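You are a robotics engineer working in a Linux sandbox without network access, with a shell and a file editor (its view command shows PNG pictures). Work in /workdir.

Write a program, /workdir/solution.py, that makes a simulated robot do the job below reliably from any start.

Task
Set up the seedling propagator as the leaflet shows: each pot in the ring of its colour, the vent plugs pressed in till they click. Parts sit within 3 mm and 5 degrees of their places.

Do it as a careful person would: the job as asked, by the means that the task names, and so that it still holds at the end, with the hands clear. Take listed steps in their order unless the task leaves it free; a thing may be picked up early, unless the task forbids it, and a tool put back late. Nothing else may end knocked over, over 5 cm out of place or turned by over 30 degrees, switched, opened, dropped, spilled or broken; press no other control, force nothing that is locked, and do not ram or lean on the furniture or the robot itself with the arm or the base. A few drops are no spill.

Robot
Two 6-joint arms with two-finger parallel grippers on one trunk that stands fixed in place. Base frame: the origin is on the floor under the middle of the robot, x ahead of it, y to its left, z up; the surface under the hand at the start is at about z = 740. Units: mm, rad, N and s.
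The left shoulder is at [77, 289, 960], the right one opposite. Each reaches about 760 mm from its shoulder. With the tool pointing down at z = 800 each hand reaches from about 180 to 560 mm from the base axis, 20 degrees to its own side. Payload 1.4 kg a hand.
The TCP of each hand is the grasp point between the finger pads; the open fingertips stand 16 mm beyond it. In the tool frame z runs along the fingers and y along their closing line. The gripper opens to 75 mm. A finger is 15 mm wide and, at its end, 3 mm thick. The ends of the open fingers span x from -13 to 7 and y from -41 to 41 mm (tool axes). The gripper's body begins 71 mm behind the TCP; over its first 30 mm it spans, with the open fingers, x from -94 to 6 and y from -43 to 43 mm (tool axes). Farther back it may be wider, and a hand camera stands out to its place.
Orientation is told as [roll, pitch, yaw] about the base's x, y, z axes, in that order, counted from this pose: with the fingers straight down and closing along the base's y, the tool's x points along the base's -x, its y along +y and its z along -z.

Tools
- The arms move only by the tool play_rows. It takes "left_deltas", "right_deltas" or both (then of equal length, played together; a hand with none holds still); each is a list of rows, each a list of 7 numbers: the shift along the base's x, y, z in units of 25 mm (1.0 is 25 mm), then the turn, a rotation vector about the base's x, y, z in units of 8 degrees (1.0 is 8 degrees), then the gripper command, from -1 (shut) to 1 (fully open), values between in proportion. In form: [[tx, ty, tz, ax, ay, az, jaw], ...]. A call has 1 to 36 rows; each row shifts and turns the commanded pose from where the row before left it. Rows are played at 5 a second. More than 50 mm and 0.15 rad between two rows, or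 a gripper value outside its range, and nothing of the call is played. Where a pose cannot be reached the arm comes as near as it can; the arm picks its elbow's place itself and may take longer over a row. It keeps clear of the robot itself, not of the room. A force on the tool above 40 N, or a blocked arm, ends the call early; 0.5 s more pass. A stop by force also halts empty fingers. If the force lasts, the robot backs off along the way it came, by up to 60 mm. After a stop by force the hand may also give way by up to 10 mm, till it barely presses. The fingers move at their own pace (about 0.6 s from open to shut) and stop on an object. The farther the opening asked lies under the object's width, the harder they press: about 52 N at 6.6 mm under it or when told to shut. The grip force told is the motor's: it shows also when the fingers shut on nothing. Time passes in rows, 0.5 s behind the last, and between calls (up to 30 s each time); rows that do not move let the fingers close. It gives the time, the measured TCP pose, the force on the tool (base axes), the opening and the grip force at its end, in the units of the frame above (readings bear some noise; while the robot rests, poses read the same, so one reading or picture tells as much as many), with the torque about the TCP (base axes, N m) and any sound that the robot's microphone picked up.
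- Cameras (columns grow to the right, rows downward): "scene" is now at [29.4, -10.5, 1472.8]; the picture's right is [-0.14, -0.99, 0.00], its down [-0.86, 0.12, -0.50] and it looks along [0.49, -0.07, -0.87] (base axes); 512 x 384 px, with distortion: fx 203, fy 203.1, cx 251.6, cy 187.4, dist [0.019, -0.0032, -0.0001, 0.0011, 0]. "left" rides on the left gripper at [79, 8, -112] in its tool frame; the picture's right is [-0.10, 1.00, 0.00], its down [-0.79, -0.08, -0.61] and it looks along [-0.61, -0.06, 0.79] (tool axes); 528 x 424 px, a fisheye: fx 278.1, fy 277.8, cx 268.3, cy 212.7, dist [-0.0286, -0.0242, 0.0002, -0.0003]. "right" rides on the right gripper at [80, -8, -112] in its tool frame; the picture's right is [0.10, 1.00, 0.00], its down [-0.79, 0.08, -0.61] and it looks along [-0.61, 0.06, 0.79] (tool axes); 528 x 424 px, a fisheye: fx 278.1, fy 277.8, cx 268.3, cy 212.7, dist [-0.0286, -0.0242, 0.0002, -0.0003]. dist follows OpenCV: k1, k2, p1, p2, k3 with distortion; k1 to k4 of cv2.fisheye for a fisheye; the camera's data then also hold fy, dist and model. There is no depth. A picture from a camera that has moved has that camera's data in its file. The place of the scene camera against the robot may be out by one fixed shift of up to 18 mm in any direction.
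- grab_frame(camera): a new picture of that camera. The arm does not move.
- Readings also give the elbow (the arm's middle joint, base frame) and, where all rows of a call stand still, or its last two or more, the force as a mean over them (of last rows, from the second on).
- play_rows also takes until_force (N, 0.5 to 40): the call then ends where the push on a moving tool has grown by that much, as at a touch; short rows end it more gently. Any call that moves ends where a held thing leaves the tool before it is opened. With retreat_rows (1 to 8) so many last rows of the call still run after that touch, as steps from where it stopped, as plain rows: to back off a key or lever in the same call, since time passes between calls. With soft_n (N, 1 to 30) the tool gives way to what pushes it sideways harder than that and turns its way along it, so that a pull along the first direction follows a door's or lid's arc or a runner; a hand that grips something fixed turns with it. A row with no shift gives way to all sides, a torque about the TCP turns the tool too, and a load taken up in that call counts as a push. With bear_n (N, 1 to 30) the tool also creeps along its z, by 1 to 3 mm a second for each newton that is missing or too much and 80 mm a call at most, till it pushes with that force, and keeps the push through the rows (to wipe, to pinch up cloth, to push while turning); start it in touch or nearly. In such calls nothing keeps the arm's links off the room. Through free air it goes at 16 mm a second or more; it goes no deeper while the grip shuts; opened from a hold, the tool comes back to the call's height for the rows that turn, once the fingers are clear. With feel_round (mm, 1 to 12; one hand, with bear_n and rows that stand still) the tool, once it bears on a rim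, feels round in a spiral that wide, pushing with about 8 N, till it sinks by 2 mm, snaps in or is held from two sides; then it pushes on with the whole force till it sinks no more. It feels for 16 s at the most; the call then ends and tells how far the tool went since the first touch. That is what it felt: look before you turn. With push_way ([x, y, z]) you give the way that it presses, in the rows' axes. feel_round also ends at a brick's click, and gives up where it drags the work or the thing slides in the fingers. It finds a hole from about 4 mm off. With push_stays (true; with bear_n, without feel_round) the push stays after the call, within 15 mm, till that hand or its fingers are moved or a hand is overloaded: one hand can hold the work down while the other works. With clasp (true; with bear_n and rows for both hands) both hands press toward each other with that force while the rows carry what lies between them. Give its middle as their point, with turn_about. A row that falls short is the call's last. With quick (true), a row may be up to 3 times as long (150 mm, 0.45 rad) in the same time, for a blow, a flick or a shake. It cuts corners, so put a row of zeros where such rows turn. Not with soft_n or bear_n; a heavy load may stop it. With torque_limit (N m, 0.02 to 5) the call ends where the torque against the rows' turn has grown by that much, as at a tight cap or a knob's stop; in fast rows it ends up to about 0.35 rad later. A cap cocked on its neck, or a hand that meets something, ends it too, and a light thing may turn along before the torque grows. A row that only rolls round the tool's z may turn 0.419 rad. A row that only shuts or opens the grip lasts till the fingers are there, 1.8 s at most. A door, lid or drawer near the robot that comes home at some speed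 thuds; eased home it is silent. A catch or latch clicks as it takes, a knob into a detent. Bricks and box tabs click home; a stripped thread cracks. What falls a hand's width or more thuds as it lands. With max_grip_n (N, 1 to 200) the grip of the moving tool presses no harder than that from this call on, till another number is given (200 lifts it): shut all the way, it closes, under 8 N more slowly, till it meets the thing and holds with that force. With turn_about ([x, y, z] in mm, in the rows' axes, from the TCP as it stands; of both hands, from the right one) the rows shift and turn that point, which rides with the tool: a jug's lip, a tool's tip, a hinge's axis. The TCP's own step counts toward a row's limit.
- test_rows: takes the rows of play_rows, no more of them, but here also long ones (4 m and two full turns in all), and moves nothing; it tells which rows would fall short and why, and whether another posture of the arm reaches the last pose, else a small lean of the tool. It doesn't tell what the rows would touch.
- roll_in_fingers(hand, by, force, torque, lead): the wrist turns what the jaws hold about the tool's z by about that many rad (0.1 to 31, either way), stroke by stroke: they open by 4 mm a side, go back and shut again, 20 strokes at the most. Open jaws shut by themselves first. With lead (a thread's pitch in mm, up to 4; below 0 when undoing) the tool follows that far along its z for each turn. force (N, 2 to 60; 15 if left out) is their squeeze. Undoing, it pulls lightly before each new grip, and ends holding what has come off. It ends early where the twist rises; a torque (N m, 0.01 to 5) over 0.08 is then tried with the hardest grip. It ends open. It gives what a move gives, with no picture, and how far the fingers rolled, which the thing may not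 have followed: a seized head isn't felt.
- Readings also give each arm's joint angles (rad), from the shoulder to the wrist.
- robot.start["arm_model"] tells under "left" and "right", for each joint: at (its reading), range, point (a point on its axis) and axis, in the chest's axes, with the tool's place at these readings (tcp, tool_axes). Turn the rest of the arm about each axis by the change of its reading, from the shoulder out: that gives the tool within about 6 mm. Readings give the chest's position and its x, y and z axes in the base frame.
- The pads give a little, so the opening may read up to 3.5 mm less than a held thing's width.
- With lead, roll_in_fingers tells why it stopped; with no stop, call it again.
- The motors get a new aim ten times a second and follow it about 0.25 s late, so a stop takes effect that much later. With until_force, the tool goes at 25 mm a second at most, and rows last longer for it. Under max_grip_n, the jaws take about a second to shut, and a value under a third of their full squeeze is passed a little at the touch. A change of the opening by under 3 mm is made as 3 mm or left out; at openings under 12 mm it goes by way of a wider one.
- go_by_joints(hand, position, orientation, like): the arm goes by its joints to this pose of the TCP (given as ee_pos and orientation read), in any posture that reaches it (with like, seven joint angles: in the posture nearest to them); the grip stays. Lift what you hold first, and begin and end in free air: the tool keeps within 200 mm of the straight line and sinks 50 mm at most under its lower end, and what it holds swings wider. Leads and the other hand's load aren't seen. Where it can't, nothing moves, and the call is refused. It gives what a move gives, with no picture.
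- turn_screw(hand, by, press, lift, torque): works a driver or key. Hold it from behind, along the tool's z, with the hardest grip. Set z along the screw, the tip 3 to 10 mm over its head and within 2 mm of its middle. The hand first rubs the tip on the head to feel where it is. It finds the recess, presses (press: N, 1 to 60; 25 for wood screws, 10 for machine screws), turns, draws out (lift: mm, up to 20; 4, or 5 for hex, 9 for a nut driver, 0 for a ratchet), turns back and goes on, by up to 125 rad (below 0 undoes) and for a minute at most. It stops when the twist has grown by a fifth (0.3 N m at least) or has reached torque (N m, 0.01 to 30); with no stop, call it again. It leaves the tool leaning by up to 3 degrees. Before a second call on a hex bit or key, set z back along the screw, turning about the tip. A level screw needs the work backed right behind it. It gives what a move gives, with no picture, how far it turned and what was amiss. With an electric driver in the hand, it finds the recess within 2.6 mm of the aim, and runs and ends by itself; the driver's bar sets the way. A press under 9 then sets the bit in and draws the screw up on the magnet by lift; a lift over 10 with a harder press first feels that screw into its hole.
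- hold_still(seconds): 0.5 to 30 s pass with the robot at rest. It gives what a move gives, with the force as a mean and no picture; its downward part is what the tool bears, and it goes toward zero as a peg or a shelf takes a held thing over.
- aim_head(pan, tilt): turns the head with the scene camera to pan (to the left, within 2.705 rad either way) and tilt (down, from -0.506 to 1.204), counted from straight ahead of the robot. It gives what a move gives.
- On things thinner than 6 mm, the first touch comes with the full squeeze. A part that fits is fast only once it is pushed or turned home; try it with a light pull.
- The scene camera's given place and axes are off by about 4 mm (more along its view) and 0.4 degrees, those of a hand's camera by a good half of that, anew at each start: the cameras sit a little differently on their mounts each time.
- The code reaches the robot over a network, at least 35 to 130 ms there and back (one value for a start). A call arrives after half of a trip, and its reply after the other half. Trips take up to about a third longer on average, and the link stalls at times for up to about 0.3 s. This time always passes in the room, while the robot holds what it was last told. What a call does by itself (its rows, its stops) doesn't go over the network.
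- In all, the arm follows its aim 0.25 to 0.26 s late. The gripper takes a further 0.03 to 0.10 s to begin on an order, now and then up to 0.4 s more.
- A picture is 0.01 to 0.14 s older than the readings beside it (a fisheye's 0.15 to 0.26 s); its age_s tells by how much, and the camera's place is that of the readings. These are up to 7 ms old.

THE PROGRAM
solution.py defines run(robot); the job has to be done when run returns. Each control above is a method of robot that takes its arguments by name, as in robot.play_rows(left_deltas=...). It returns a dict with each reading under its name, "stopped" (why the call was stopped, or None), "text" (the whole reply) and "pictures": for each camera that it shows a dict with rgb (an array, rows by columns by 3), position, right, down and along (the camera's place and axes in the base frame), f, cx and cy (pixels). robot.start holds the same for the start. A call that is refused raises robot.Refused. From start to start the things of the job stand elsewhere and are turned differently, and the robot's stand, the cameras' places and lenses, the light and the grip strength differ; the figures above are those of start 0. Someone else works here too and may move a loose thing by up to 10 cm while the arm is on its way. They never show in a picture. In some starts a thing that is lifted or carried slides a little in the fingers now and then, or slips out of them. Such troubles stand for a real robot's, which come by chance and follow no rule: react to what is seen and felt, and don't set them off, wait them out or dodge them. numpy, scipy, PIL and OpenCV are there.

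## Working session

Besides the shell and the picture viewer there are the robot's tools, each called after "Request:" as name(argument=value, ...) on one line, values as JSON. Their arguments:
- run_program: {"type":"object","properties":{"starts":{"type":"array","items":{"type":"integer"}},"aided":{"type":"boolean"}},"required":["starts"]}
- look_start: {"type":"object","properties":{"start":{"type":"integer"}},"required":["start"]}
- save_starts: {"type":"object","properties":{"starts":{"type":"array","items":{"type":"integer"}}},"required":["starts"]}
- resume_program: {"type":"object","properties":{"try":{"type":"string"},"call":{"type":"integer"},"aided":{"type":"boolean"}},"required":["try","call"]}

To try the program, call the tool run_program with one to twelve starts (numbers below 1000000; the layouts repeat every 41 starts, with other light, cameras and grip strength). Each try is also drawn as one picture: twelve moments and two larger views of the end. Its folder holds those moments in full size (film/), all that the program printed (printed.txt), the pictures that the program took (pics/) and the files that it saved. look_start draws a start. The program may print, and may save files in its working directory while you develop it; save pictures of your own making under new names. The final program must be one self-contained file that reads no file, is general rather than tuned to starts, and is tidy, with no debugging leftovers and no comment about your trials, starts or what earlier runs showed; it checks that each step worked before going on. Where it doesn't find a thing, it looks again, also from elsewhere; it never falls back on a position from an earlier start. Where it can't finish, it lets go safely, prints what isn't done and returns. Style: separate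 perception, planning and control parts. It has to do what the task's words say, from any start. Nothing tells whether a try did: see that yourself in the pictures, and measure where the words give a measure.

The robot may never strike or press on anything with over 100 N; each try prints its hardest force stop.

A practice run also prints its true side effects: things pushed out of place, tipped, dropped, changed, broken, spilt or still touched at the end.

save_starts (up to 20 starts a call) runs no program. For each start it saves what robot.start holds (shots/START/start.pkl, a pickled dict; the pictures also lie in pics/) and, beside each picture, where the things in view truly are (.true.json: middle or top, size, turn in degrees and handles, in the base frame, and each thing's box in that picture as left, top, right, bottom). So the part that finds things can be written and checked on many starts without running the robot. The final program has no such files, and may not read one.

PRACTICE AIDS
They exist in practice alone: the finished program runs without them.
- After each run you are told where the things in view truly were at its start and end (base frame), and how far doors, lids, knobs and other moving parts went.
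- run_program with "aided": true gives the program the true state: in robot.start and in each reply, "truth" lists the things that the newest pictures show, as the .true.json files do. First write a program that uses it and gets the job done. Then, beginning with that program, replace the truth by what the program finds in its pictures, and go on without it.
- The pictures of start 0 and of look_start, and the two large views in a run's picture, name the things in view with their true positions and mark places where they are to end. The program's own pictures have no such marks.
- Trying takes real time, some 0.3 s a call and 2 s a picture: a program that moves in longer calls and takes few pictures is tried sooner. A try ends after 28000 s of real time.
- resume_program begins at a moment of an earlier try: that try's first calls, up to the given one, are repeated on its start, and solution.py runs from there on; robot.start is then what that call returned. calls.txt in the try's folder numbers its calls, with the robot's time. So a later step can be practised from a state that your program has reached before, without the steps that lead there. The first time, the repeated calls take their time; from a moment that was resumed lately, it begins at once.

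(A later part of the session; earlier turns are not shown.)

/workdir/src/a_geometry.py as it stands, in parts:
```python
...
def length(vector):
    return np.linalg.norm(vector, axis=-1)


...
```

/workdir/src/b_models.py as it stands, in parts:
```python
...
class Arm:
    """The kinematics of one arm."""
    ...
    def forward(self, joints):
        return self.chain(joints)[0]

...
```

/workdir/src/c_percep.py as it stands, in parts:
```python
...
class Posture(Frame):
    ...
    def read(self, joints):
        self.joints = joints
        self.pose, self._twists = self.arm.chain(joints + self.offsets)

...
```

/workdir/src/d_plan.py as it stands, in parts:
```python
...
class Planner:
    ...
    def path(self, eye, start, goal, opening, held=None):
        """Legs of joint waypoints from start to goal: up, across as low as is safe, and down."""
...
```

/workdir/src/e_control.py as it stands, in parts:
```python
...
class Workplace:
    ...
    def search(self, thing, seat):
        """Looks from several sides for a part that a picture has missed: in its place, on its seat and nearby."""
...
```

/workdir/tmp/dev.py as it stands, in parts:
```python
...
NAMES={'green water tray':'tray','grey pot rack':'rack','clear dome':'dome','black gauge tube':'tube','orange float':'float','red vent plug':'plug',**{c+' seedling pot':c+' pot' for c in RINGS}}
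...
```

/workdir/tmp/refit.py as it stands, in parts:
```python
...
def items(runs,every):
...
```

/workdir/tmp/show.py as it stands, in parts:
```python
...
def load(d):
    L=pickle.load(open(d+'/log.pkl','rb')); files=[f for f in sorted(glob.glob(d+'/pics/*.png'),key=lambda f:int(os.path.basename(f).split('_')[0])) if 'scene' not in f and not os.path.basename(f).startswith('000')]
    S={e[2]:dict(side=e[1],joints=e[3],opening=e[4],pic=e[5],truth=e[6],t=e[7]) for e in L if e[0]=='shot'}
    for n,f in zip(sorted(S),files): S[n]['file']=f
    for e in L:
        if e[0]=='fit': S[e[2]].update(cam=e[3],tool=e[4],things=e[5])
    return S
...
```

Request:
run_program(starts=[22,5,25,0,19,6], aided=true)

```text
start 22: the program ran to its end; ended at 1057 s after 588 calls; force stops 0; side effects: none; picture: runs/028_start22/film.png
truly, at the start (base frame, mm): green water tray middle [439.0, -149.0, 757.0], turned -176.0 degrees; grey pot rack middle [666.0, -253.0, 762.0], turned 144.0 degrees; clear dome middle [577.0, 135.0, 790.0], turned -3.0 degrees; orange seedling pot middle [364.0, -430.0, 774.0], turned -60.0 degrees; white seedling pot middle [374.0, -336.0, 773.0], turned -46.0 degrees; blue seedling pot middle [445.0, -314.0, 774.0], turned -93.0 degrees; yellow seedling pot middle [640.0, -110.0, 773.0], turned 128.0 degrees; black gauge tube middle [381.0, 120.0, 762.0], turned 77.0 degrees; orange float middle [394.0, -5.0, 773.0], turned 83.0 degrees; red vent plug middle [436.0, 194.0, 750.0], turned 73.0 degrees; red vent plug middle [671.0, -20.0, 750.0], turned 93.0 degrees; white seedling box right front ear middle [417.0, 463.0, 741.0], turned to -0.0 degrees (shut 90.0, open 0.0); sealed seedling dish middle [445.0,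 370.0, 748.0], turned 90.0 degrees; white seedling box inner wall middle [372.0, 570.0, 741.0], turned to 0.0 degrees (shut 90.0, open 0.0); white seedling box wall top middle [395.0, 570.0, 741.0], turned to -0.0 degrees (shut 90.0, open 0.0); white seedling box front wall middle [419.0, 570.0, 741.0], turned to -0.0 degrees (shut 90.0, open 0.0)
truly, at the end (base frame, mm): green water tray middle [431.0, -137.0, 757.0], turned 121.0 degrees; grey pot rack middle [431.0, -136.0, 766.0], turned 120.0 degrees; clear dome middle [432.0, -137.0, 816.0], turned -59.0 degrees; orange seedling pot middle [482.0, -170.0, 778.0], turned -30.0 degrees; white seedling pot middle [427.0, -73.0, 777.0], turned -15.0 degrees; blue seedling pot middle [437.0, -197.0, 778.0], turned -63.0 degrees; yellow seedling pot middle [379.0, -101.0, 777.0], turned 144.0 degrees; black gauge tube middle [431.0, -138.0, 766.0], turned 61.0 degrees; orange float middle [432.0, -138.0, 781.0], turned 55.0 degrees; red vent plug middle [404.0, -90.0, 848.0], turned 28.0 degrees; red vent plug middle [460.0, -185.0, 848.0], turned -40.0 degrees; white seedling box right front ear middle [417.0, 463.0, 741.0], turned to -0.0 degrees (shut 90.0, open 0.0); white seedling box inner wall middle [372.0, 570.0, 741.0], turned to 0.0 degrees (shut 90.0, open 0.0); white seedling box wall top middle [395.0, 570.0, 741.0], turned to -0.0 degrees (shut 90.0, open 0.0); sealed seedling dish middle [445.0, 370.0, 748.0], turned 90.0 degrees; white seedling box front wall middle [419.0, 570.0, 741.0], turned to -0.0 degrees (shut 90.0, open 0.0)
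truly, parts that move: white seedling box right front ear turns from 90 (shut) to 0 (open) degrees: -0 at the start, -0 to -0 on the way, -0 at the end; white seedling box inner wall turns from 90 (shut) to 0 (open) degrees: 0 at the start, 0 to 0 on the way, 0 at the end; white seedling box wall top turns from 90 (shut) to 0 (open) degrees: -0 at the start, -0 to -0 on the way, -0 at the end; white seedling box front wall turns from 90 (shut) to 0 (open) degrees: -0 at the start, -0 to -0 on the way, -0 at the end; white seedling box right side turns from 90 (shut) to 0 (open) degrees: 0 at the start, 0 to 0 on the way, 0 at the end; white seedling box right back ear turns from 90 (shut) to 0 (open) degrees: 0 at the start, 0 to 0 on the way, 0 at the end; white seedling box right lid wing turns from 90 (shut) to 0 (open) degrees: 0 at the start, 0 to 0 on the way, 0 at the end
Trying again: the plug cannot be put down as it is held.
The propagator is set up.

start 5: the program ran to its end; ended at 1322 s after 801 calls; force stops 0; side effects: none; picture: runs/028_start5/film.png
truly, at the start (base frame, mm): green water tray middle [650.0, -119.0, 757.0], turned -158.0 degrees; grey pot rack middle [711.0, -406.0, 762.0], turned 153.0 degrees; clear dome middle [705.0, 143.0, 790.0], turned -133.0 degrees; orange seedling pot middle [488.0, -72.0, 774.0], turned -84.0 degrees; white seedling pot middle [483.0, -211.0, 773.0], turned -56.0 degrees; blue seedling pot middle [441.0, -292.0, 774.0], turned 50.0 degrees; yellow seedling pot middle [504.0, -390.0, 773.0], turned -51.0 degrees; black gauge tube middle [398.0, -42.0, 762.0], turned 74.0 degrees; orange float middle [472.0, 71.0, 773.0], turned 74.0 degrees; red vent plug middle [546.0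, 54.0, 750.0], turned 151.0 degrees; red vent plug middle [530.0, 125.0, 750.0], turned -13.0 degrees; white seedling box inner wall middle [422.0, 520.0, 741.0], turned to 0.0 degrees (shut 90.0, open 0.0); white seedling box wall top middle [445.0, 520.0, 741.0], turned to -0.0 degrees (shut 90.0, open 0.0); white seedling box right front ear middle [467.0, 413.0, 741.0], turned to -0.0 degrees (shut 90.0, open 0.0); white seedling box front wall middle [469.0, 520.0, 741.0], turned to -0.0 degrees (shut 90.0, open 0.0); sealed seedling dish middle [495.0, 320.0, 748.0], turned 90.0 degrees
truly, at the end (base frame, mm): green water tray middle [605.0, -193.0, 757.0], turned -90.0 degrees; grey pot rack middle [606.0, -193.0, 766.0], turned -89.0 degrees; clear dome middle [605.0, -192.0, 816.0], turned -90.0 degrees; orange seedling pot middle [577.0, -137.0, 778.0], turned -112.0 degrees; white seedling pot middle [580.0, -248.0, 777.0], turned -86.0 degrees; blue seedling pot middle [632.0, -136.0, 778.0], turned 66.0 degrees; yellow seedling pot middle [632.0, -249.0, 777.0], turned -51.0 degrees; orange float middle [605.0, -194.0, 781.0], turned 29.0 degrees; red vent plug middle [605.0, -247.0, 848.0], turned 120.0 degrees; red vent plug middle [605.0, -137.0, 848.0], turned -73.0 degrees; white seedling box inner wall middle [422.0, 520.0, 741.0], turned to 0.0 degrees (shut 90.0, open 0.0); white seedling box wall top middle [445.0, 520.0, 741.0], turned to -0.0 degrees (shut 90.0, open 0.0); white seedling box right front ear middle [467.0, 413.0, 741.0], turned to -0.0 degrees (shut 90.0, open 0.0); white seedling box front wall middle [469.0, 520.0, 741.0], turned to -0.0 degrees (shut 90.0, open 0.0); sealed seedling dish middle [495.0, 320.0, 748.0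], turned 90.0 degrees; white seedling box left front ear middle [467.0, 627.0, 741.0], turned to -0.0 degrees (shut 90.0, open 0.0)
truly, parts that move: white seedling box inner wall turns from 90 (shut) to 0 (open) degrees: 0 at the start, 0 to 0 on the way, 0 at the end; white seedling box wall top turns from 90 (shut) to 0 (open) degrees: -0 at the start, -0 to -0 on the way, -0 at the end; white seedling box right front ear turns from 90 (shut) to 0 (open) degrees: -0 at the start, -0 to -0 on the way, -0 at the end; white seedling box front wall turns from 90 (shut) to 0 (open) degrees: -0 at the start, -0 to -0 on the way, -0 at the end; white seedling box right side turns from 90 (shut) to 0 (open) degrees: 0 at the start, 0 to 0 on the way, 0 at the end; white seedling box right back ear turns from 90 (shut) to 0 (open) degrees: 0 at the start, 0 to 0 on the way, 0 at the end; white seedling box right lid wing turns from 90 (shut) to 0 (open) degrees: 0 at the start, 0 to 0 on the way, 0 at the end; white seedling box left front ear turns from 90 (shut) to 0 (open) degrees: -0 at the start, -0 to -0 on the way, -0 at the end
Trying again: the rack cannot be put down as it is held.
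The propagator is set up.

start 25: the program ran to its end; ended at 758 s after 470 calls; force stops 0; side effects: none; picture: runs/028_start25/film.png
truly, at the start (base frame, mm): green water tray middle [417.0, -79.0, 757.0], turned -96.0 degrees; grey pot rack middle [655.0, -131.0, 762.0], turned 107.0 degrees; clear dome middle [545.0, 217.0, 790.0], turned -68.0 degrees; orange seedling pot middle [537.0, -120.0, 774.0], turned 92.0 degrees; white seedling pot middle [496.0, -326.0, 773.0], turned -150.0 degrees; blue seedling pot middle [260.0, 37.0, 774.0], turned -134.0 degrees; yellow seedling pot middle [388.0, -323.0, 773.0], turned 102.0 degrees; black gauge tube middle [354.0, 119.0, 762.0], turned 31.0 degrees; orange float middle [322.0, 71.0, 773.0], turned 124.0 degrees; red vent plug middle [507.0, 367.0, 750.0], turned 13.0 degrees; red vent plug middle [619.0, 46.0, 750.0], turned -54.0 degrees; sealed seedling dish middle [395.0, 470.0, 748.0], turned 90.0 degrees; white seedling box right front ear middle [367.0, 563.0, 741.0], turned to -0.0 degrees (shut 90.0, open 0.0); white seedling box right side middle [456.0, 563.0, 741.0], turned to 0.0 degrees (shut 90.0, open 0.0); moss brick middle [515.0, 470.0, 748.0], turned -2.0 degrees; white seedling box inner wall middle [322.0, 670.0, 741.0], turned to 0.0 degrees (shut 90.0, open 0.0)
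truly, at the end (base frame, mm): green water tray middle [422.0, -80.0, 757.0], turned -96.0 degrees; grey pot rack middle [423.0, -79.0, 766.0], turned 84.0 degrees; clear dome middle [422.0, -80.0, 816.0], turned -97.0 degrees; orange seedling pot middle [446.0, -137.0, 778.0], turned 100.0 degrees; white seedling pot middle [455.0, -26.0, 777.0], turned -126.0 degrees; blue seedling pot middle [391.0, -133.0, 778.0], turned 175.0 degrees; yellow seedling pot middle [404.0, -19.0, 777.0], turned 140.0 degrees; black gauge tube middle [424.0, -81.0, 766.0], turned -36.0 degrees; orange float middle [424.0, -80.0, 781.0], turned 88.0 degrees; red vent plug middle [428.0, -25.0, 848.0], turned -15.0 degrees; red vent plug middle [416.0, -134.0, 848.0], turned -61.0 degrees; sealed seedling dish middle [395.0, 470.0, 748.0], turned 90.0 degrees; white seedling box right front ear middle [367.0, 563.0, 741.0], turned to -0.0 degrees (shut 90.0, open 0.0); white seedling box inner wall middle [322.0, 670.0, 741.0], turned to 0.0 degrees (shut 90.0, open 0.0); white seedling box right side middle [456.0, 563.0, 741.0], turned to 0.0 degrees (shut 90.0, open 0.0); white seedling box wall top middle [345.0, 670.0, 741.0], turned to -0.0 degrees (shut 90.0, open 0.0)
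truly, parts that move: white seedling box right front ear turns from 90 (shut) to 0 (open) degrees: -0 at the start, -0 to -0 on the way, -0 at the end; white seedling box right side turns from 90 (shut) to 0 (open) degrees: 0 at the start, 0 to 0 on the way, 0 at the end; white seedling box inner wall turns from 90 (shut) to 0 (open) degrees: 0 at the start, 0 to 0 on the way, 0 at the end; white seedling box wall top turns from 90 (shut) to 0 (open) degrees: -0 at the start, -0 to -0 on the way, -0 at the end; white seedling box right back ear turns from 90 (shut) to 0 (open) degrees: 0 at the start, 0 to 0 on the way, 0 at the end; white seedling box right lid wing turns from 90 (shut) to 0 (open) degrees: 0 at the start, 0 to 0 on the way, 0 at the end
Trying again: the plug is not where it was.
The propagator is set up.

start 0: the program ran to its end; ended at 1317 s after 740 calls; force stops 0; side effects: none; picture: runs/028_start0/film.png
truly, at the start (base frame, mm): green water tray middle [534.0, 18.0, 757.0], turned 86.0 degrees; grey pot rack middle [478.0, -238.0, 762.0], turned -9.0 degrees; clear dome middle [644.0, 265.0, 790.0], turned 29.0 degrees; orange seedling pot middle [284.0, -409.0, 774.0], turned 91.0 degrees; white seedling pot middle [303.0, -332.0, 773.0], turned 23.0 degrees; blue seedling pot middle [482.0, -370.0, 774.0], turned 145.0 degrees; yellow seedling pot middle [388.0, -355.0, 773.0], turned 88.0 degrees; black gauge tube middle [374.0, 205.0, 762.0], turned -94.0 degrees; orange float middle [352.0, 103.0, 773.0], turned 80.0 degrees; red vent plug middle [344.0, -164.0, 750.0], turned 85.0 degrees; red vent plug middle [321.0, 248.0, 750.0], turned 52.0 degrees; orange seal ring middle [425.0, -725.0,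 742.0], turned 90.0 degrees; sealed seedling dish middle [345.0, 420.0, 748.0], turned 90.0 degrees; moss brick middle [465.0, 420.0, 748.0], turned -2.0 degrees; green filter cap middle [530.0, -720.0, 778.0], turned -90.0 degrees; yellow filter screen middle [425.0, -805.0, 769.0], turned 90.0 degrees
truly, at the end (base frame, mm): green water tray middle [471.0, 21.0, 757.0], turned 86.0 degrees; grey pot rack middle [472.0, 21.0, 766.0], turned 86.0 degrees; clear dome middle [470.0, 20.0, 816.0], turned -94.0 degrees; orange seedling pot middle [494.0, -36.0, 778.0], turned 22.0 degrees; white seedling pot middle [504.0, 76.0, 777.0], turned 111.0 degrees; blue seedling pot middle [441.0, -31.0, 778.0], turned 126.0 degrees; yellow seedling pot middle [448.0, 80.0, 777.0], turned 114.0 degrees; black gauge tube middle [471.0, 21.0, 766.0], turned -84.0 degrees; orange float middle [471.0, 22.0, 781.0], turned 75.0 degrees; red vent plug middle [467.0, -35.0, 848.0], turned 52.0 degrees; red vent plug middle [474.0, 75.0, 848.0], turned 64.0 degrees; sealed seedling dish middle [345.0, 420.0, 748.0], turned 90.0 degrees; white seedling box right front ear middle [317.0, 513.0, 741.0], turned to -0.0 degrees (shut 90.0, open 0.0); white seedling box right side middle [406.0, 513.0, 741.0], turned to 0.0 degrees (shut 90.0, open 0.0); white seedling box inner wall middle [272.0, 620.0, 741.0], turned to 0.0 degrees (shut 90.0, open 0.0); white seedling box wall top middle [295.0, 620.0, 741.0], turned to -0.0 degrees (shut 90.0, open 0.0)
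truly, parts that move: white seedling box right front ear turns from 90 (shut) to 0 (open) degrees: -0 at the start, -0 to -0 on the way, -0 at the end; white seedling box right side turns from 90 (shut) to 0 (open) degrees: 0 at the start, 0 to 0 on the way, 0 at the end; white seedling box inner wall turns from 90 (shut) to 0 (open) degrees: 0 at the start, 0 to 0 on the way, 0 at the end; white seedling box wall top turns from 90 (shut) to 0 (open) degrees: -0 at the start, -0 to -0 on the way, -0 at the end; white seedling box right back ear turns from 90 (shut) to 0 (open) degrees: 0 at the start, 0 to 0 on the way, 0 at the end; white seedling box right lid wing turns from 90 (shut) to 0 (open) degrees: 0 at the start, 0 to 0 on the way, 0 at the end
Trying again: the tray is not where it was.
Trying again: the right arm was stopped (stopped in row 4 (right hand): the held thing left the tool; the commanded pose is now the measured one).
Trying again: the right arm was stopped (stopped in row 31 (right hand): the held thing left the tool; the commanded pose is now the measured one).
Trying again: the left arm was stopped (stopped in row 33 (left hand): the held thing left the tool; the commanded pose is now the measured one).
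Trying again: the right arm was stopped (stopped in row 5 (right hand): the held thing left the tool; the commanded pose is now the measured one).
The propagator is set up.

start 19: the program ran to its end; ended at 1022 s after 620 calls; force stops 0; side effects: none; picture: runs/028_start19/film.png
truly, at the start (base frame, mm): green water tray middle [438.0, -49.0, 757.0], turned 4.0 degrees; grey pot rack middle [472.0, -256.0, 762.0], turned 1.0 degrees; clear dome middle [445.0, 259.0, 790.0], turned -61.0 degrees; orange seedling pot middle [278.0, -335.0, 774.0], turned 100.0 degrees; white seedling pot middle [280.0, -159.0, 773.0], turned 135.0 degrees; blue seedling pot middle [509.0, -387.0, 774.0], turned -134.0 degrees; yellow seedling pot middle [271.0, -30.0, 773.0], turned -160.0 degrees; black gauge tube middle [572.0, 62.0, 762.0], turned 73.0 degrees; orange float middle [270.0, 123.0, 773.0], turned 106.0 degrees; red vent plug middle [274.0, 197.0, 750.0], turned -26.0 degrees; red vent plug middle [640.0, 203.0, 750.0], turned 63.0 degrees; sealed seedling dish middle [345.0, 420.0, 748.0], turned 90.0 degrees; moss brick middle [465.0, 420.0, 748.0], turned -2.0 degrees; white seedling box right front ear middle [317.0, 513.0, 741.0], turned to -0.0 degrees (shut 90.0, open 0.0); white seedling box right side middle [406.0, 513.0, 741.0], turned to 0.0 degrees (shut 90.0, open 0.0); white seedling box right back ear middle [493.0, 513.0, 741.0], turned to 0.0 degrees (shut 90.0, open 0.0)
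truly, at the end (base frame, mm): green water tray middle [437.0, -49.0, 757.0], turned 4.0 degrees; grey pot rack middle [438.0, -49.0, 766.0], turned 4.0 degrees; clear dome middle [437.0, -50.0, 816.0], turned -176.0 degrees; orange seedling pot middle [384.0, -79.0, 778.0], turned -166.0 degrees; white seedling pot middle [495.0, -73.0, 777.0], turned 50.0 degrees; blue seedling pot middle [381.0, -24.0, 778.0], turned -55.0 degrees; yellow seedling pot middle [490.0, -18.0, 777.0], turned -156.0 degrees; black gauge tube middle [437.0, -50.0, 766.0], turned 13.0 degrees; orange float middle [437.0, -50.0, 781.0], turned 80.0 degrees; red vent plug middle [492.0, -46.0, 848.0], turned -67.0 degrees; red vent plug middle [383.0, -53.0, 848.0], turned 22.0 degrees; sealed seedling dish middle [345.0, 420.0, 748.0], turned 90.0 degrees; white seedling box right front ear middle [317.0, 513.0, 741.0], turned to -0.0 degrees (shut 90.0, open 0.0); white seedling box right side middle [406.0, 513.0, 741.0], turned to 0.0 degrees (shut 90.0, open 0.0); white seedling box inner wall middle [271.0, 620.0, 741.0], turned to 0.0 degrees (shut 90.0, open 0.0); white seedling box wall top middle [295.0, 620.0, 741.0], turned to -0.0 degrees (shut 90.0, open 0.0)
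truly, parts that move: white seedling box right front ear turns from 90 (shut) to 0 (open) degrees: -0 at the start, -0 to -0 on the way, -0 at the end; white seedling box right side turns from 90 (shut) to 0 (open) degrees: 0 at the start, 0 to 0 on the way, 0 at the end; white seedling box right back ear turns from 90 (shut) to 0 (open) degrees: 0 at the start, 0 to 0 on the way, 0 at the end; white seedling box inner wall turns from 90 (shut) to 0 (open) degrees: 0 at the start, 0 to 0 on the way, 0 at the end; white seedling box wall top turns from 90 (shut) to 0 (open) degrees: -0 at the start, -0 to -0 on the way, -0 at the end; white seedling box right lid wing turns from 90 (shut) to 0 (open) degrees: 0 at the start, 0 to 0 on the way, 0 at the end
Trying again: the plug cannot be put down as it is held.
Trying again: the plug cannot be put down as it is held.
The propagator is set up.

start 6: the program ran to its end; ended at 814 s after 485 calls; force stops 0; side effects: none; picture: runs/028_start6/film.png
truly, at the start (base frame, mm): green water tray middle [532.0, -111.0, 757.0], turned 149.0 degrees; grey pot rack middle [626.0, -439.0, 762.0], turned -177.0 degrees; clear dome middle [591.0, 134.0, 790.0], turned 92.0 degrees; orange seedling pot middle [386.0, -313.0, 774.0], turned -73.0 degrees; white seedling pot middle [457.0, -308.0, 773.0], turned 98.0 degrees; blue seedling pot middle [304.0, -176.0, 774.0], turned 174.0 degrees; yellow seedling pot middle [463.0, -387.0, 773.0], turned 57.0 degrees; black gauge tube middle [348.0, 13.0, 762.0], turned 14.0 degrees; orange float middle [271.0, 2.0, 773.0], turned 63.0 degrees; red vent plug middle [331.0, 113.0, 750.0], turned -22.0 degrees; red vent plug middle [310.0, 177.0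, 750.0], turned 174.0 degrees; sealed seedling dish middle [345.0, 320.0, 748.0], turned 90.0 degrees; moss brick middle [465.0, 320.0, 748.0], turned -2.0 degrees; white seedling box right front ear middle [317.0, 413.0, 741.0], turned to -0.0 degrees (shut 90.0, open 0.0); white seedling box right side middle [406.0, 413.0, 741.0], turned to 0.0 degrees (shut 90.0, open 0.0); white seedling box right back ear middle [493.0, 413.0, 741.0], turned to 0.0 degrees (shut 90.0, open 0.0)
truly, at the end (base frame, mm): green water tray middle [462.0, -87.0, 757.0], turned -150.0 degrees; grey pot rack middle [463.0, -87.0, 766.0], turned 30.0 degrees; clear dome middle [463.0, -87.0, 816.0], turned 30.0 degrees; orange seedling pot middle [429.0, -138.0, 778.0], turned -87.0 degrees; white seedling pot middle [526.0, -81.0, 777.0], turned 83.0 degrees; blue seedling pot middle [402.0, -90.0, 778.0], turned 159.0 degrees; yellow seedling pot middle [499.0, -33.0, 777.0], turned 161.0 degrees; black gauge tube middle [464.0, -86.0, 766.0], turned -90.0 degrees; orange float middle [465.0, -86.0, 781.0], turned 35.0 degrees; red vent plug middle [415.0, -115.0, 848.0], turned -52.0 degrees; red vent plug middle [510.0, -59.0, 848.0], turned 145.0 degrees; white seedling box right front ear middle [317.0, 413.0, 741.0], turned to -0.0 degrees (shut 90.0, open 0.0); white seedling box inner wall middle [272.0, 520.0, 741.0], turned to 0.0 degrees (shut 90.0, open 0.0); white seedling box wall top middle [295.0, 520.0, 741.0], turned to -0.0 degrees (shut 90.0, open 0.0); white seedling box front wall middle [319.0, 520.0, 741.0], turned to -0.0 degrees (shut 90.0, open 0.0); sealed seedling dish middle [345.0, 320.0, 748.0], turned 90.0 degrees
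truly, parts that move: white seedling box right front ear turns from 90 (shut) to 0 (open) degrees: -0 at the start, -0 to -0 on the way, -0 at the end; white seedling box right side turns from 90 (shut) to 0 (open) degrees: 0 at the start, 0 to 0 on the way, 0 at the end; white seedling box right back ear turns from 90 (shut) to 0 (open) degrees: 0 at the start, 0 to 0 on the way, 0 at the end; white seedling box inner wall turns from 90 (shut) to 0 (open) degrees: 0 at the start, 0 to 0 on the way, 0 at the end; white seedling box wall top turns from 90 (shut) to 0 (open) degrees: -0 at the start, -0 to -0 on the way, -0 at the end; white seedling box front wall turns from 90 (shut) to 0 (open) degrees: -0 at the start, -0 to -0 on the way, -0 at the end; white seedling box right lid wing turns from 90 (shut) to 0 (open) degrees: 0 at the start, 0 to 0 on the way, 0 at the end
Trying again: the rack cannot be put down as it is held.
The propagator is set up.
```

```bash
cd /workdir && python tmp/sum.py 028
```

```text
028_start0 
    60 tray r10/15(8.1)> AGAIN [the tray is not where it was] S:tray reloc 
   122 rack r7/15(0.2) T:'stopped in row 4 (right hand): the held thing left the tool; the commanded p [the right arm was stopped (stopped in row 4 (right hand): th] S:rack 
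   171 rack r7/20(1.1) ..... d5.2 .... d4.93 .... d4.78 ... d1.24 r1.47 ok 
   386 tube l22/10(0.2) . d18.1 ... d21.3 .. d20.7 . d20.1 ... RF42/0.91/t10 d22.8 .. d1.87 r1.82 ok 
   533 float l12/10(0.0) .... d1.07 r1.34 ok 
   624 white pot r42/25(0.9) T:'heard: thud', 'stopped in row 31 (right hand): the held thing left the tool; [the right arm was stopped (stopped in row 31 (right hand): t] S:white reloc 
   686 white pot l42/-41(6.5)> T:'stopped in row 33 (left hand): the held thing left the tool; the commanded p [the left arm was stopped (stopped in row 33 (left hand): the] S:white reloc 
   740 yellow pot r42/20(0.7) .. d1.72 r2.39 ok 
   808 orange pot r42/15(0.2) T:'stopped in row 5 (right hand): the held thing left the tool; the commanded p [the right arm was stopped (stopped in row 5 (right hand): th] S:orange 
   850 blue pot r42/10(0.2) . d1.16 r2.09 ok 
   904 white pot r42/-50(5.4)> r1.5 
   958 white pot r42/30(1.9) .. d2.48 r2.3 ok 
  1025 orange pot r42/10(0.3) ... d1.18 r0.92 ok S:rack 
  1107 dome l47/30(1.7) .. d1.62 r1.21 ok 
  1188 plug r28/15(0.1) .. d0.77 P9 r1.17 ok 
  1246 plug l28/10(0.0) .. d0.79 P9 r0.79 ok S:dome END 1317.0
028_start19 
    60 rack r7/15(0.2) ...... d5.01 . d4.79 .. d4.18 .. d4.72 . d0.96 r0.91 ok 
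   214 tube l22/20(0.7) . d1.7 r1.49 ok 
   280 float r12/10(0.0) .... d1.54 r1.66 ok 
   368 white pot r42/10(0.2) .. d1.95 r2.19 ok 
   430 orange pot r42/10(0.2) . d1.94 r2.67 S:orange ok 
   519 yellow pot l42/15(0.3) . d2.16 r2.38 ok 
   587 blue pot r42/10(0.2) .. d2.11 r2.47 ok S:rack S:orange 
   693 dome l13/20(0.4) ... d0.9 r2.06 ok 
   770 plug l28/25(1.2) [the plug cannot be put down as it is held] r5.01 
   819 plug l28/25(0.8) [the plug cannot be put down as it is held] r1.98 
   869 plug l28/20(0.6) .. d1.81 P12 r1.51 ok 
   928 plug r28/20(0.3) ... d1.5 P9 r1.85 ok S:dome END 1022.2
028_start22 
    58 tray r10/10(43.1)> r2.51 
   130 rack r26/35(5.0)> r1.65 
   185 rack r7/10(0.2) .. d5.12 . d5.06 .. d5.25 . d1.02 r0.81 ok 
   278 tube r22/20(0.3) .. d1.39 r0.92 ok 
   334 float r12/10(0.0) . d1.31 r1.08 ok 
   379 yellow pot r42/35(3.1) . d3.15 r4.2 ok 
   431 orange pot r42/15(0.1) . d0.83 r1.01 S:orange ok 
   511 white pot r42/10(0.2) . d2.74 r2.71 ok 
   562 blue pot r42/10(0.2) . d1.77 r1.88 S:blue ok S:rack 
   643 dome l47/30(2.4) ... d2.48 r1.55 ok 
   746 plug l28/20(0.3) ... d5.55 ... d1.16 P12 r0.79 ok 
   834 plug r28/50(8.8)> AGAIN [the plug cannot be put down as it is held] r1.65 
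   906 plug l28/-40(7.4)> r1.75 
   966 plug r28/25(0.9) .. d2.02 P9 r1.52 ok S:dome END 1057.3
028_start25 
    58 rack r7/25(0.9) ... d4.92 . d4.66 . d5.4 ... d2.74 r1.53 ok 
   189 tube r22/15(0.3) .. d2.23 r2.34 ok 
   243 float r12/10(0.0) . d0.93 r0.92 ok 
   295 blue pot r42/10(0.2) . d0.46 r1.13 ok 
   339 yellow pot r42/10(0.2) . d1.74 r2.46 ok 
   392 white pot r42/10(0.2) .. d1.69 r2.34 ok 
   442 orange pot r42/10(0.2) . d2.37 r2.53 ok S:rack 
   495 dome l13/25(1.0) ..... d1.49 r1.73 ok 
   596 plug l28/15(0.1) AGAIN [the plug is not where it was] S:plug reloc 
   620 plug l28/15(0.1) ... d0.75 P9 r1.14 ok 
   678 plug l28/35(3.0) .. d1.46 P12 r0.92 ok S:dome END 758.2
028_start5 
    55 tray r10/20(27.3)> r1.66 
   138 blue pot r42/10(3.2)> RF80/0.86/t5 r2.43 
   181 rack r26/50(14.7)> r3.3 
   221 rack r26/35(6.2) [the rack cannot be put down as it is held] r2.56 
   262 plug l28/10(3.1)> r1.68 
   318 float l12/10(3.1)> r1.33 
   353 rack r26/30(6.0) ... d0.7 r1.26 ok 
   428 tube r22/20(0.3) ... d1.29 r1.52 S:orange reloc ok 
   516 float r12/20(0.6) .... d1.52 r1.43 ok 
   625 yellow pot r42/25(1.0) . d2.41 r2.16 ok 
   674 blue pot r42/30(1.6) RF83/0.87/t2 . d2.13 r2.37 ok 
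   736 white pot r42/15(0.3) .... d6.5 r3.2 ok 
   804 orange pot r42/20(0.5) ... d2.54 r3.43 ok S:rack 
   879 plug l28/20(3.4)> r1.45 
   924 plug l28/20(3.5)> r1.04 
   959 dome l13/55(10.0)> r1.12 S:dome 
  1020 dome r13/25(0.8) ..... d1.52 r1.41 ok 
  1098 plug r28/25(0.8) .... d2.25 P9 r2.35 ok 
  1187 plug l28/20(4.9)> r1.98 
  1232 plug r28/30(1.6) .... d2.22 P12 r1.71 ok S:dome END 1322.4
028_start6 
    61 tray r10/10(6.7)> r0.83 
   130 rack r26/25(4.0) [the rack cannot be put down as it is held] r2.3 
   167 rack r26/20(4.4)> r1.3 
   215 rack r7/10(0.3) .... d1.26 r1.18 ok 
   278 tube r22/10(0.3) . d1.4 r0.57 ok 
   330 float r12/10(0.0) . d1.91 r2.37 ok 
   378 blue pot r42/10(0.2) . d0.77 r1.49 S:blue ok 
   441 yellow pot r42/10(0.2) .. d1.66 r1.82 ok 
   493 white pot r42/10(0.3) .. d2.46 r2.4 ok 
   545 orange pot r42/10(0.2) . d0.76 r1.42 ok S:rack 
   601 dome l13/25(0.7) .... d1.01 r0.83 ok 
   689 plug r28/10(0.0) . d1.58 P9 r0.45 ok 
   746 plug r28/15(0.2) . d0.82 P15 r1.04 ok S:dome END 814.4
```

```bash
cd /workdir && grep -B7 -A1 "seating" runs/028_start19/dbg.txt runs/028_start6/dbg.txt runs/028_start5/dbg.txt runs/028_start22/dbg.txt | cut -d/ -f2- | sed 's/.dbg.txt//' | cut -c1-190; cat tmp/asheld.py
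```

```text
028_start19- 777.4   #114 m1 plug 37/1.00 e[ 2.6 -0.4 -0. ]t0.0/0 dome 33/0.73 e[ 1.8 -2.8 -0. ]y0.3t0.1/0
028_start19- 781.0   #115 m1 plug 117/0.96 e[ 3.1 -0.6 -0. ]t0.0/0 dome 6/0.13 e[ 1.4 -3.  -0. ]y0.2t0.1/0
028_start19- 783.6   #116 m1 plug 116/0.92 e[ 3.1 -0.8 -0. ]t0.0/0 dome 0/0.00 e[ 1.3 -3.1 -0. ]y0.2t0.1/0
028_start19- 794.6 grasp miss [ 2.9 -0.3  4.7][ 0.  -0.5  0. ]
028_start19- 795.8 closed 26.5 28
028_start19- 795.8   #117 m7 plug 91/0.79 e[ 3.8 -0.6  1. ]t0.7/0 dome 0/0.00 e[ 1.3 -3.  -0. ]y0.2t0.1/0
028_start19- 798.1   #118 m1 plug 91/0.83 e[ 4.8 -1.2  1. ]t0.7/0 dome 11/0.29 e[ 1.2 -3.1 -0. ]y0.2t0.1/0
028_start19: 798.1 seating [0.65, 0.98, 0.86, 0.89, 1.31, -0.55]
028_start19- 798.1 MISHAP the plug cannot be put down as it is held
--
028_start19- 830.7   #123 m1 plug 117/0.94 e[ 1.7 -0.6 -0.2]t0.8/0 dome 0/0.00 e[ 0.8 -2.9 -0. ]y0.2t0.1/0
028_start19- 832.6   #124 m1 plug 119/0.86 e[ 1.4 -0.5 -0.2]t0.7/0 dome 0/0.00 e[ 0.8 -2.9 -0. ]y0.2t0.1/0
028_start19- 838.7 grasp miss [ 0.3 -0.2  2.5][-0.1 -0.3 -0. ]
028_start19- 839.9 closed 26.3 28
028_start19- 839.9   #125 m6 plug 97/0.66 e[2.1 0.4 2.4]t2.0/0 dome 0/0.00 e[ 0.9 -2.9 -0. ]y0.2t0.1/0
028_start19- 841.5   #126 m1 plug 98/0.67 e[0.8 0.2 3.4]t2.9/0 dome 0/0.00 e[ 0.9 -2.9 -0. ]y0.2t0.1/0
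028_start19- 841.5    refit 99/0.66/t4 98/0.67/t3 False
028_start19: 841.5 seating [0.66, 1.0, 0.82, 0.89, 1.42, -0.29]
028_start19- 841.5 MISHAP the plug cannot be put down as it is held
--
028_start6- 138.1   #19 m2 rack 332/1.00 e[-0.4 -4.1  0. ]y0.0t0.0/0 tray 0/0.00 e[-1.3 -0.   0.5]y-0.1t0.1/0
028_start6- 141.4   #20 m1 rack 459/0.99 e[-0.9 -4.3  0. ]y-0.1t0.0/0 tray 0/0.00 e[-1.3 -0.   0.5]y-0.1t0.1/0
028_start6- 144.7   #21 m2 rack 482/0.89 e[-0.9 -4.   0. ]y-0.1t0.0/0 tray 0/0.00 e[-1.3 -0.   0.5]y-0.1t0.1/0
028_start6- 147.4 grasp miss [0.3 0.2 3.1][-0.   0.1  0. ]
028_start6- 148.8 closed 25.2 26
028_start6- 148.8   #22 m3 rack 481/0.88 e[-0.8 -2.6  0.4]y0.1t0.1/0 tray 0/0.00 e[-1.3 -0.   0.5]y-0.1t0.1/0
028_start6- 150.5   #23 m1 rack 481/0.88 e[-0.4 -2.9  2.3]y0.0t0.5/1 tray 0/0.00 e[-1.3 -0.   0.5]y-0.1t0.1/0
028_start6: 150.5 seating [0.41, 1.25, 0.65, 1.66, 1.58, 3.07]
028_start6- 150.5 MISHAP the rack cannot be put down as it is held
--
028_start5- 229.4   #35 m2 rack 282/0.98 e[ 2.1 -3.7 -0.3]y-0.3t0.1/0 tray 100/0.84 e[ 2.2 -2.9 -0. ]y-0.1t0.1/0
028_start5- 232.5   #36 m1 rack 450/0.97 e[ 2.  -3.7 -0.4]y-0.4t0.1/0 tray 118/0.80 e[ 2.1 -2.9 -0. ]y-0.1t0.1/0
028_start5- 237.0   #37 m3 rack 490/0.83 e[ 2.  -3.8 -0.4]y-0.3t0.1/0 tray 114/0.94 e[ 2.  -2.8  0. ]y-0.2t0.1/0
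028_start5- 242.2 grasp miss [0.8 0.7 1.7][ 0.  -0.6  0.1]
028_start5- 243.6 closed 25.4 26
028_start5- 243.6   #38 m5 rack 482/0.85 e[ 1.5 -4.  -0.3]y-0.3t0.1/0 tray 116/0.96 e[ 2.  -2.7  0. ]y-0.2t0.1/0
028_start5- 245.4   #39 m1 rack 483/0.84 e[ 1.1 -4.3  0. ]y-0.3t0.9/1 tray 127/0.92 e[ 2.  -2.7  0. ]y-0.2t0.0/0
028_start5: 245.4 seating [0.29, 2.35, -1.6, 2.55, 2.14, 1.93]
028_start5- 245.4 MISHAP the rack cannot be put down as it is held
--
028_start22- 865.2   #136 m2 plug 55/0.16 e[4.8 0.5 0. ]t0.0/0
028_start22- 866.9 AGAIN
028_start22- 866.9   #137 m1 plug 54/0.31 e[4.8 0.5 0. ]t0.0/0
028_start22- 872.6 grasp miss [-1.   0.   0.5][-0.2  0.5 -0. ]
028_start22- 873.8 closed 26.2 28
028_start22- 873.8   #138 m4 plug 50/0.61 e[ 5.5 -1.6  0.4]t3.7/0
028_start22- 876.2   #139 m1 plug 49/0.78 e[ 4.1 -1.   0.8]t6.0/0
028_start22: 876.2 seating [-0.15, 2.49, -1.61, 3.09, 0.85, -2.54]
028_start22- 876.2 MISHAP the plug cannot be put down as it is held
__name__='x'
exec(open('/workdir/tmp/show.py').read())
import types
def scene_of(S,n):
    s=S[n]; things=[Thing(KINDS[name],pose=T) for name,T,*_ in s['things']]
    sc=Scene(things); sc.lost.clear(); eyes=[]
    for side in('left','right'):
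        eyes.append(Eye(Arm(side),inverse(s['tool'])@s['cam'],sc.belief))
    pl=Planner(sc,eyes,[]); first=S[min(k for k in S if 'things' in S[k])]
    pl.ground=Ground([Thing(KINDS[name],pose=T) for name,T,*_ in first['things']],[])
    return sc,pl,eyes,{t.kind.name:t for t in things}
if 'asheld' in sys.argv[0]:
    S=load('runs/023_start12'); sc,pl,eyes,T=scene_of(S,86)
    pot=T['yellow pot']; seat=Seat(T['rack'],make_pose([*RINGS['yellow'],0]))
    hold=Holds(pot.kind,[(pot.kind.grips[0],inverse(pot.world)@S[86]['tool'])])
    R=pl.reaches[eyes[1]]; tools,costs=R.strains(hold,seat.world,True); rel=pl.relief(pot)
    print(costs); print(rel.headroom(tools[0],hand_points(52)).T)
    print({n:t.world[:3,3] for n,t in T.items()})
```

```bash
cd /workdir && cat tmp/plays.py; python tmp/plays.py 028_start19 115 117; python tmp/plays.py 028_start19 123 125; python tmp/plays.py 028_start6 20 22
```

```text
# plays between shots: RUN a b
__name__='x'
exec(open('/workdir/tmp/show.py').read())
L=pickle.load(open('runs/'+sys.argv[1]+'/log.pkl','rb')); a,b=map(int,sys.argv[2:4]); n=0
for e in L:
    if e[0]=='shot': n=e[2]
    if a<=n<=b:
        if e[0]=='play':
            A=Arm(e[1]); c=e[2][-1] if len(e[2]) else None
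            print(f'{e[7]:.1f} rows',len(e[2]),'read',A.forward(e[3])[:3,3].round(1),'cmd',None if c is None else A.forward(c)[:3,3].round(1),'lag',None if c is None else ((c-e[3])*1000).round(),'q',e[3].round(2),'F',e[5],e[6])
        if e[0]=='fit': print('   FIT',n,'tool',e[4][:3,3].round(1))
   FIT 115 tool [643.5 204.1 789. ]
783.6 rows 4 read [643.3 201.9 774.6] cmd [639.9 201.8 763.9] lag [ 2. 22. -7.  4.  5.  6.] q [ 0.14  1.25  0.7   0.72  1.38 -0.36] F [-0.1 -0.2  0.9] 45.5
   FIT 116 tool [641.3 204.8 767.8]
785.6 rows 2 read [644.2 200.9 774.9] cmd [642.7 198.5 774. ] lag [ 3.  3. -4.  6. -2.  8.] q [ 0.14  1.25  0.7   0.72  1.38 -0.36] F [ 0.6 -0.8 -0.3] 45.5
787.4 rows 2 read [640.3 201.8 771.7] cmd [639.6 200.4 772. ] lag [  4.   4. -11.  11.   7.   6.] q [ 0.14  1.25  0.7   0.74  1.38 -0.36] F [ 1.8 -0.1  0.1] 45.5
789.1 rows 2 read [644.8 200.8 774.7] cmd [647.4 198.2 778.3] lag [  5.  10. -33.  17.   4.   3.] q [ 0.14  1.25  0.7   0.72  1.38 -0.36] F [-1.   0.7  0.6] 45.5
790.9 rows 2 read [641.4 200.3 770.2] cmd [640.2 199.8 773. ] lag [  2.   4. -22.  27.   4.   3.] q [ 0.14  1.25  0.71  0.72  1.38 -0.36] F [1.7 0.2 0.2] 45.5
792.7 rows 2 read [648.4 200.6 784.9] cmd [645.  200.6 779.1] lag [-1. 13. -8. 14. -4.  3.] q [ 0.14  1.25  0.68  0.74  1.38 -0.36] F [-3.1  1.1  0.6] 45.5
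794.6 rows 3 read [640.1 200.8 769. ] cmd [645.  198.1 782.9] lag [  4. -12. -25.  16.   3.   3.] q [ 0.14  1.24  0.74  0.7   1.38 -0.36] F [ 3.3 -0.2 -0.9] 45.5
795.8 rows 0 read [639.8 200.9 768.9] cmd None lag None q [ 0.14  1.24  0.74  0.7   1.38 -0.36] F [ 2.9 -0.9 -0.2] 26.5
   FIT 117 tool [637.6 203.6 761.9]
798.1 rows 3 read [639.1 201.6 790.8] cmd [643.9 199.5 804.2] lag [  2.   1. -50.  32.   1.   3.] q [ 0.14  1.21  0.72  0.75  1.38 -0.36] F [-1.4  0.2 -1.2] 26.5
   FIT 123 tool [624.9 232.2 787.8]
832.6 rows 4 read [625.2 230.6 770.9] cmd [622.8 228.5 763. ] lag [ 6. 12.  6. -7.  9. 10.] q [0.15 1.15 0.9  0.68 1.81 0.61] F [-0.6 -0.1  0.8] 46.5
   FIT 124 tool [623.4 232.3 766.1]
834.0 rows 2 read [626.  230.8 771.5] cmd [627.5 227.3 777.8] lag [  7.  -1. -23.  22.   5.   9.] q [0.15 1.15 0.9  0.67 1.81 0.62] F [ 0.6  0.3 -0.2] 46.5
835.2 rows 2 read [626.1 228.6 772. ] cmd [626.9 225.2 778.1] lag [  5.  -3. -19.  21.   0.   5.] q [0.15 1.15 0.9  0.68 1.81 0.62] F [2.2 0.1 0.3] 46.5
836.4 rows 2 read [620.6 230.5 765.9] cmd [624.6 229.  775.8] lag [  3.  -5. -28.  21.   6.   5.] q [0.15 1.15 0.92 0.68 1.81 0.62] F [ 2.1 -0.5  0.5] 46.5
837.5 rows 2 read [626.9 229.2 776.5] cmd [627.2 226.8 778.7] lag [  3.   1. -12.  12.  -3.   5.] q [0.15 1.15 0.89 0.69 1.81 0.62] F [-1.4 -0.3 -1.3] 46.5
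838.7 rows 2 read [624.6 229.5 769.1] cmd [625.  228.  773.7] lag [ 3. -5. -9. 13.  2.  5.] q [0.15 1.15 0.91 0.67 1.81 0.62] F [ 2.3 -0.4  0. ] 46.5
839.9 rows 0 read [624.6 229.5 769.1] cmd None lag None q [0.15 1.15 0.91 0.67 1.81 0.62] F [ 0.9 -0.5  0.7] 26.3
   FIT 125 tool [622.6 231.3 764.2]
841.5 rows 3 read [623.9 229.6 791.7] cmd [629.2 227.3 806.4] lag [  3. -14. -25.  16.   2.   5.] q [0.15 1.12 0.89 0.73 1.81 0.62] F [ 1.7 -0.5 -0.4] 26.3
   FIT 20 tool [ 621.8 -402.1  811.1]
143.4 rows 4 read [ 621.2 -403.7  788.3] cmd [ 618.5 -407.9  780.4] lag [-5. 16. -4.  0. 12.  3.] q [-0.21  1.12  0.9   0.67  1.43 -0.21] F [1.4 0.6 0.6] 43.7
144.7 rows 2 read [ 620.3 -405.   791.8] cmd [ 623.3 -409.8  795.5] lag [ -5.   0. -12.  -2.   7.   3.] q [-0.21  1.12  0.88  0.69  1.44 -0.21] F [-1.1  0.2 -0.7] 43.7
   FIT 21 tool [ 619.4 -404.6  787.3]
146.2 rows 2 read [ 622.  -404.8  792.3] cmd [ 623.2 -405.9  790.9] lag [  1.  -2.  11. -17.   8.  -0.] q [-0.21  1.12  0.88  0.68  1.44 -0.21] F [ 0.   0.2 -0.2] 43.7
147.4 rows 2 read [ 621.2 -404.8  786.5] cmd [ 623.  -405.6  789.8] lag [ 1. -2. -9.  4.  8.  3.] q [-0.21  1.12  0.91  0.66  1.44 -0.21] F [ 2.2  0.1 -0.3] 43.7
148.8 rows 0 read [ 620.8 -404.2  784.9] cmd None lag None q [-0.21  1.12  0.92  0.65  1.44 -0.21] F [ 2.3 -0.5  1.2] 25.2
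   FIT 22 tool [ 619.8 -403.8  780.5]
150.5 rows 3 read [ 618.4 -404.6  801.8] cmd [ 626.3 -406.8  821.2] lag [  0. -24. -20.   4.   4.   0.] q [-0.21  1.1   0.88  0.71  1.44 -0.21] F [ 0.3 -0.3 -1.1] 25.2
```

```bash
cd /workdir && cat > tmp/slips.py <<'E'
__name__='x'
exec(open('/workdir/tmp/show.py').read())
import re
for d in sorted(glob.glob('runs/0*')):
    if not os.path.exists(d+'/dbg.txt') or not os.path.exists(d+'/log.pkl'): continue
    lines=open(d+'/dbg.txt').read().splitlines()
    if not any('left the tool' in l for l in lines): continue
    L=pickle.load(open(d+'/log.pkl','rb'))
    for i,l in enumerate(lines):
        if 'STOPPED' in l and 'left the tool' in l:
            t=float(l.split()[0]); mv=[x for x in lines[:i] if ' MOVE ' in x][-1]; tc=float([x for x in lines[:i] if ' closed ' in x][-1].split()[0])
            e=[e for e in L if e[0]=='play' and abs(e[7]-t)<0.06][0]; p=Arm(e[1]).forward(e[3])[:3,3]
            m=re.search(r'MOVE (.*) (left|right).*from \[(.*?)\] to \[(.*?)\]',mv); a=np.array(m[3].split(),float); b=np.array(m[4].split(),float)
            nm=[k for k,v in NAMES.items() if v==m[1]][0]
            after=[x for s in L if s[0]=='shot' and s[7]>t for x in s[6] if x['name']==nm][:1]
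            print(d[5:],m[1],f'dt {t-tc:.1f} z {p[2]:.0f} gone {length(p[:2]-a[:2]):.0f} left {length(p[:2]-b[:2]):.0f}',[(x['centre'],x['tilt'],round(length(np.array(x['centre'][:2])-p[:2]))) for x in after])
E
export OMP_NUM_THREADS=1; python tmp/slips.py; cat > tmp/peck.py <<'E'
import re,glob,numpy as np,collections
for kind in ('rack','tube','float','pot','dome','plug'):
  C=collections.Counter()
  for d in sorted(glob.glob('runs/02[2-9]*')):
    try: T=open(d+'/dbg.txt').read()
    except: continue
    for blk in T.split(' MOVE ')[1:]:
        if kind in blk[:12]:
            n=len(re.findall(r' down \[',blk))
            if n: C[n]+=1
  print(kind,sorted(C.items()))
E
python tmp/peck.py
```

```text
017_start1 orange pot dt 2.4 z 806 gone 6 left 205 [([650.0, -265.0, 761.0], 81, 37)]
023_start1 yellow pot dt 4.3 z 806 gone 3 left 123 [([630.0, -158.0, 773.0], 0, 23)]
023_start14 dome dt 2.5 z 864 gone 2 left 188 [([569.0, 246.0, 790.0], 0, 3)]
023_start14 dome dt 4.2 z 875 gone 5 left 184 [([562.0, 245.0, 790.0], 0, 5)]
023_start5 yellow pot dt 2.8 z 812 gone 4 left 183 [([463.0, -365.0, 761.0], 81, 53)]
028_start0 rack dt 2.0 z 811 gone 35 left 298 [([479.0, -239.0, 762.0], 0, 36)]
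028_start0 white pot dt 9.3 z 933 gone 200 left 280 [([416.0, -203.0, 761.0], 81, 30)]
028_start0 white pot dt 11.1 z 840 gone 83 left 18 [([376.0, -210.0, 761.0], 81, 64)]
028_start0 orange pot dt 2.1 z 813 gone 3 left 430 [([285.0, -414.0, 774.0], 0, 3)]
rack [(1, 8), (4, 4), (5, 3), (6, 1)]
tube [(1, 14), (6, 2), (8, 3)]
float [(1, 15), (8, 7)]
pot [(1, 57)]
dome [(1, 14)]
plug [(1, 25), (2, 2)]
```

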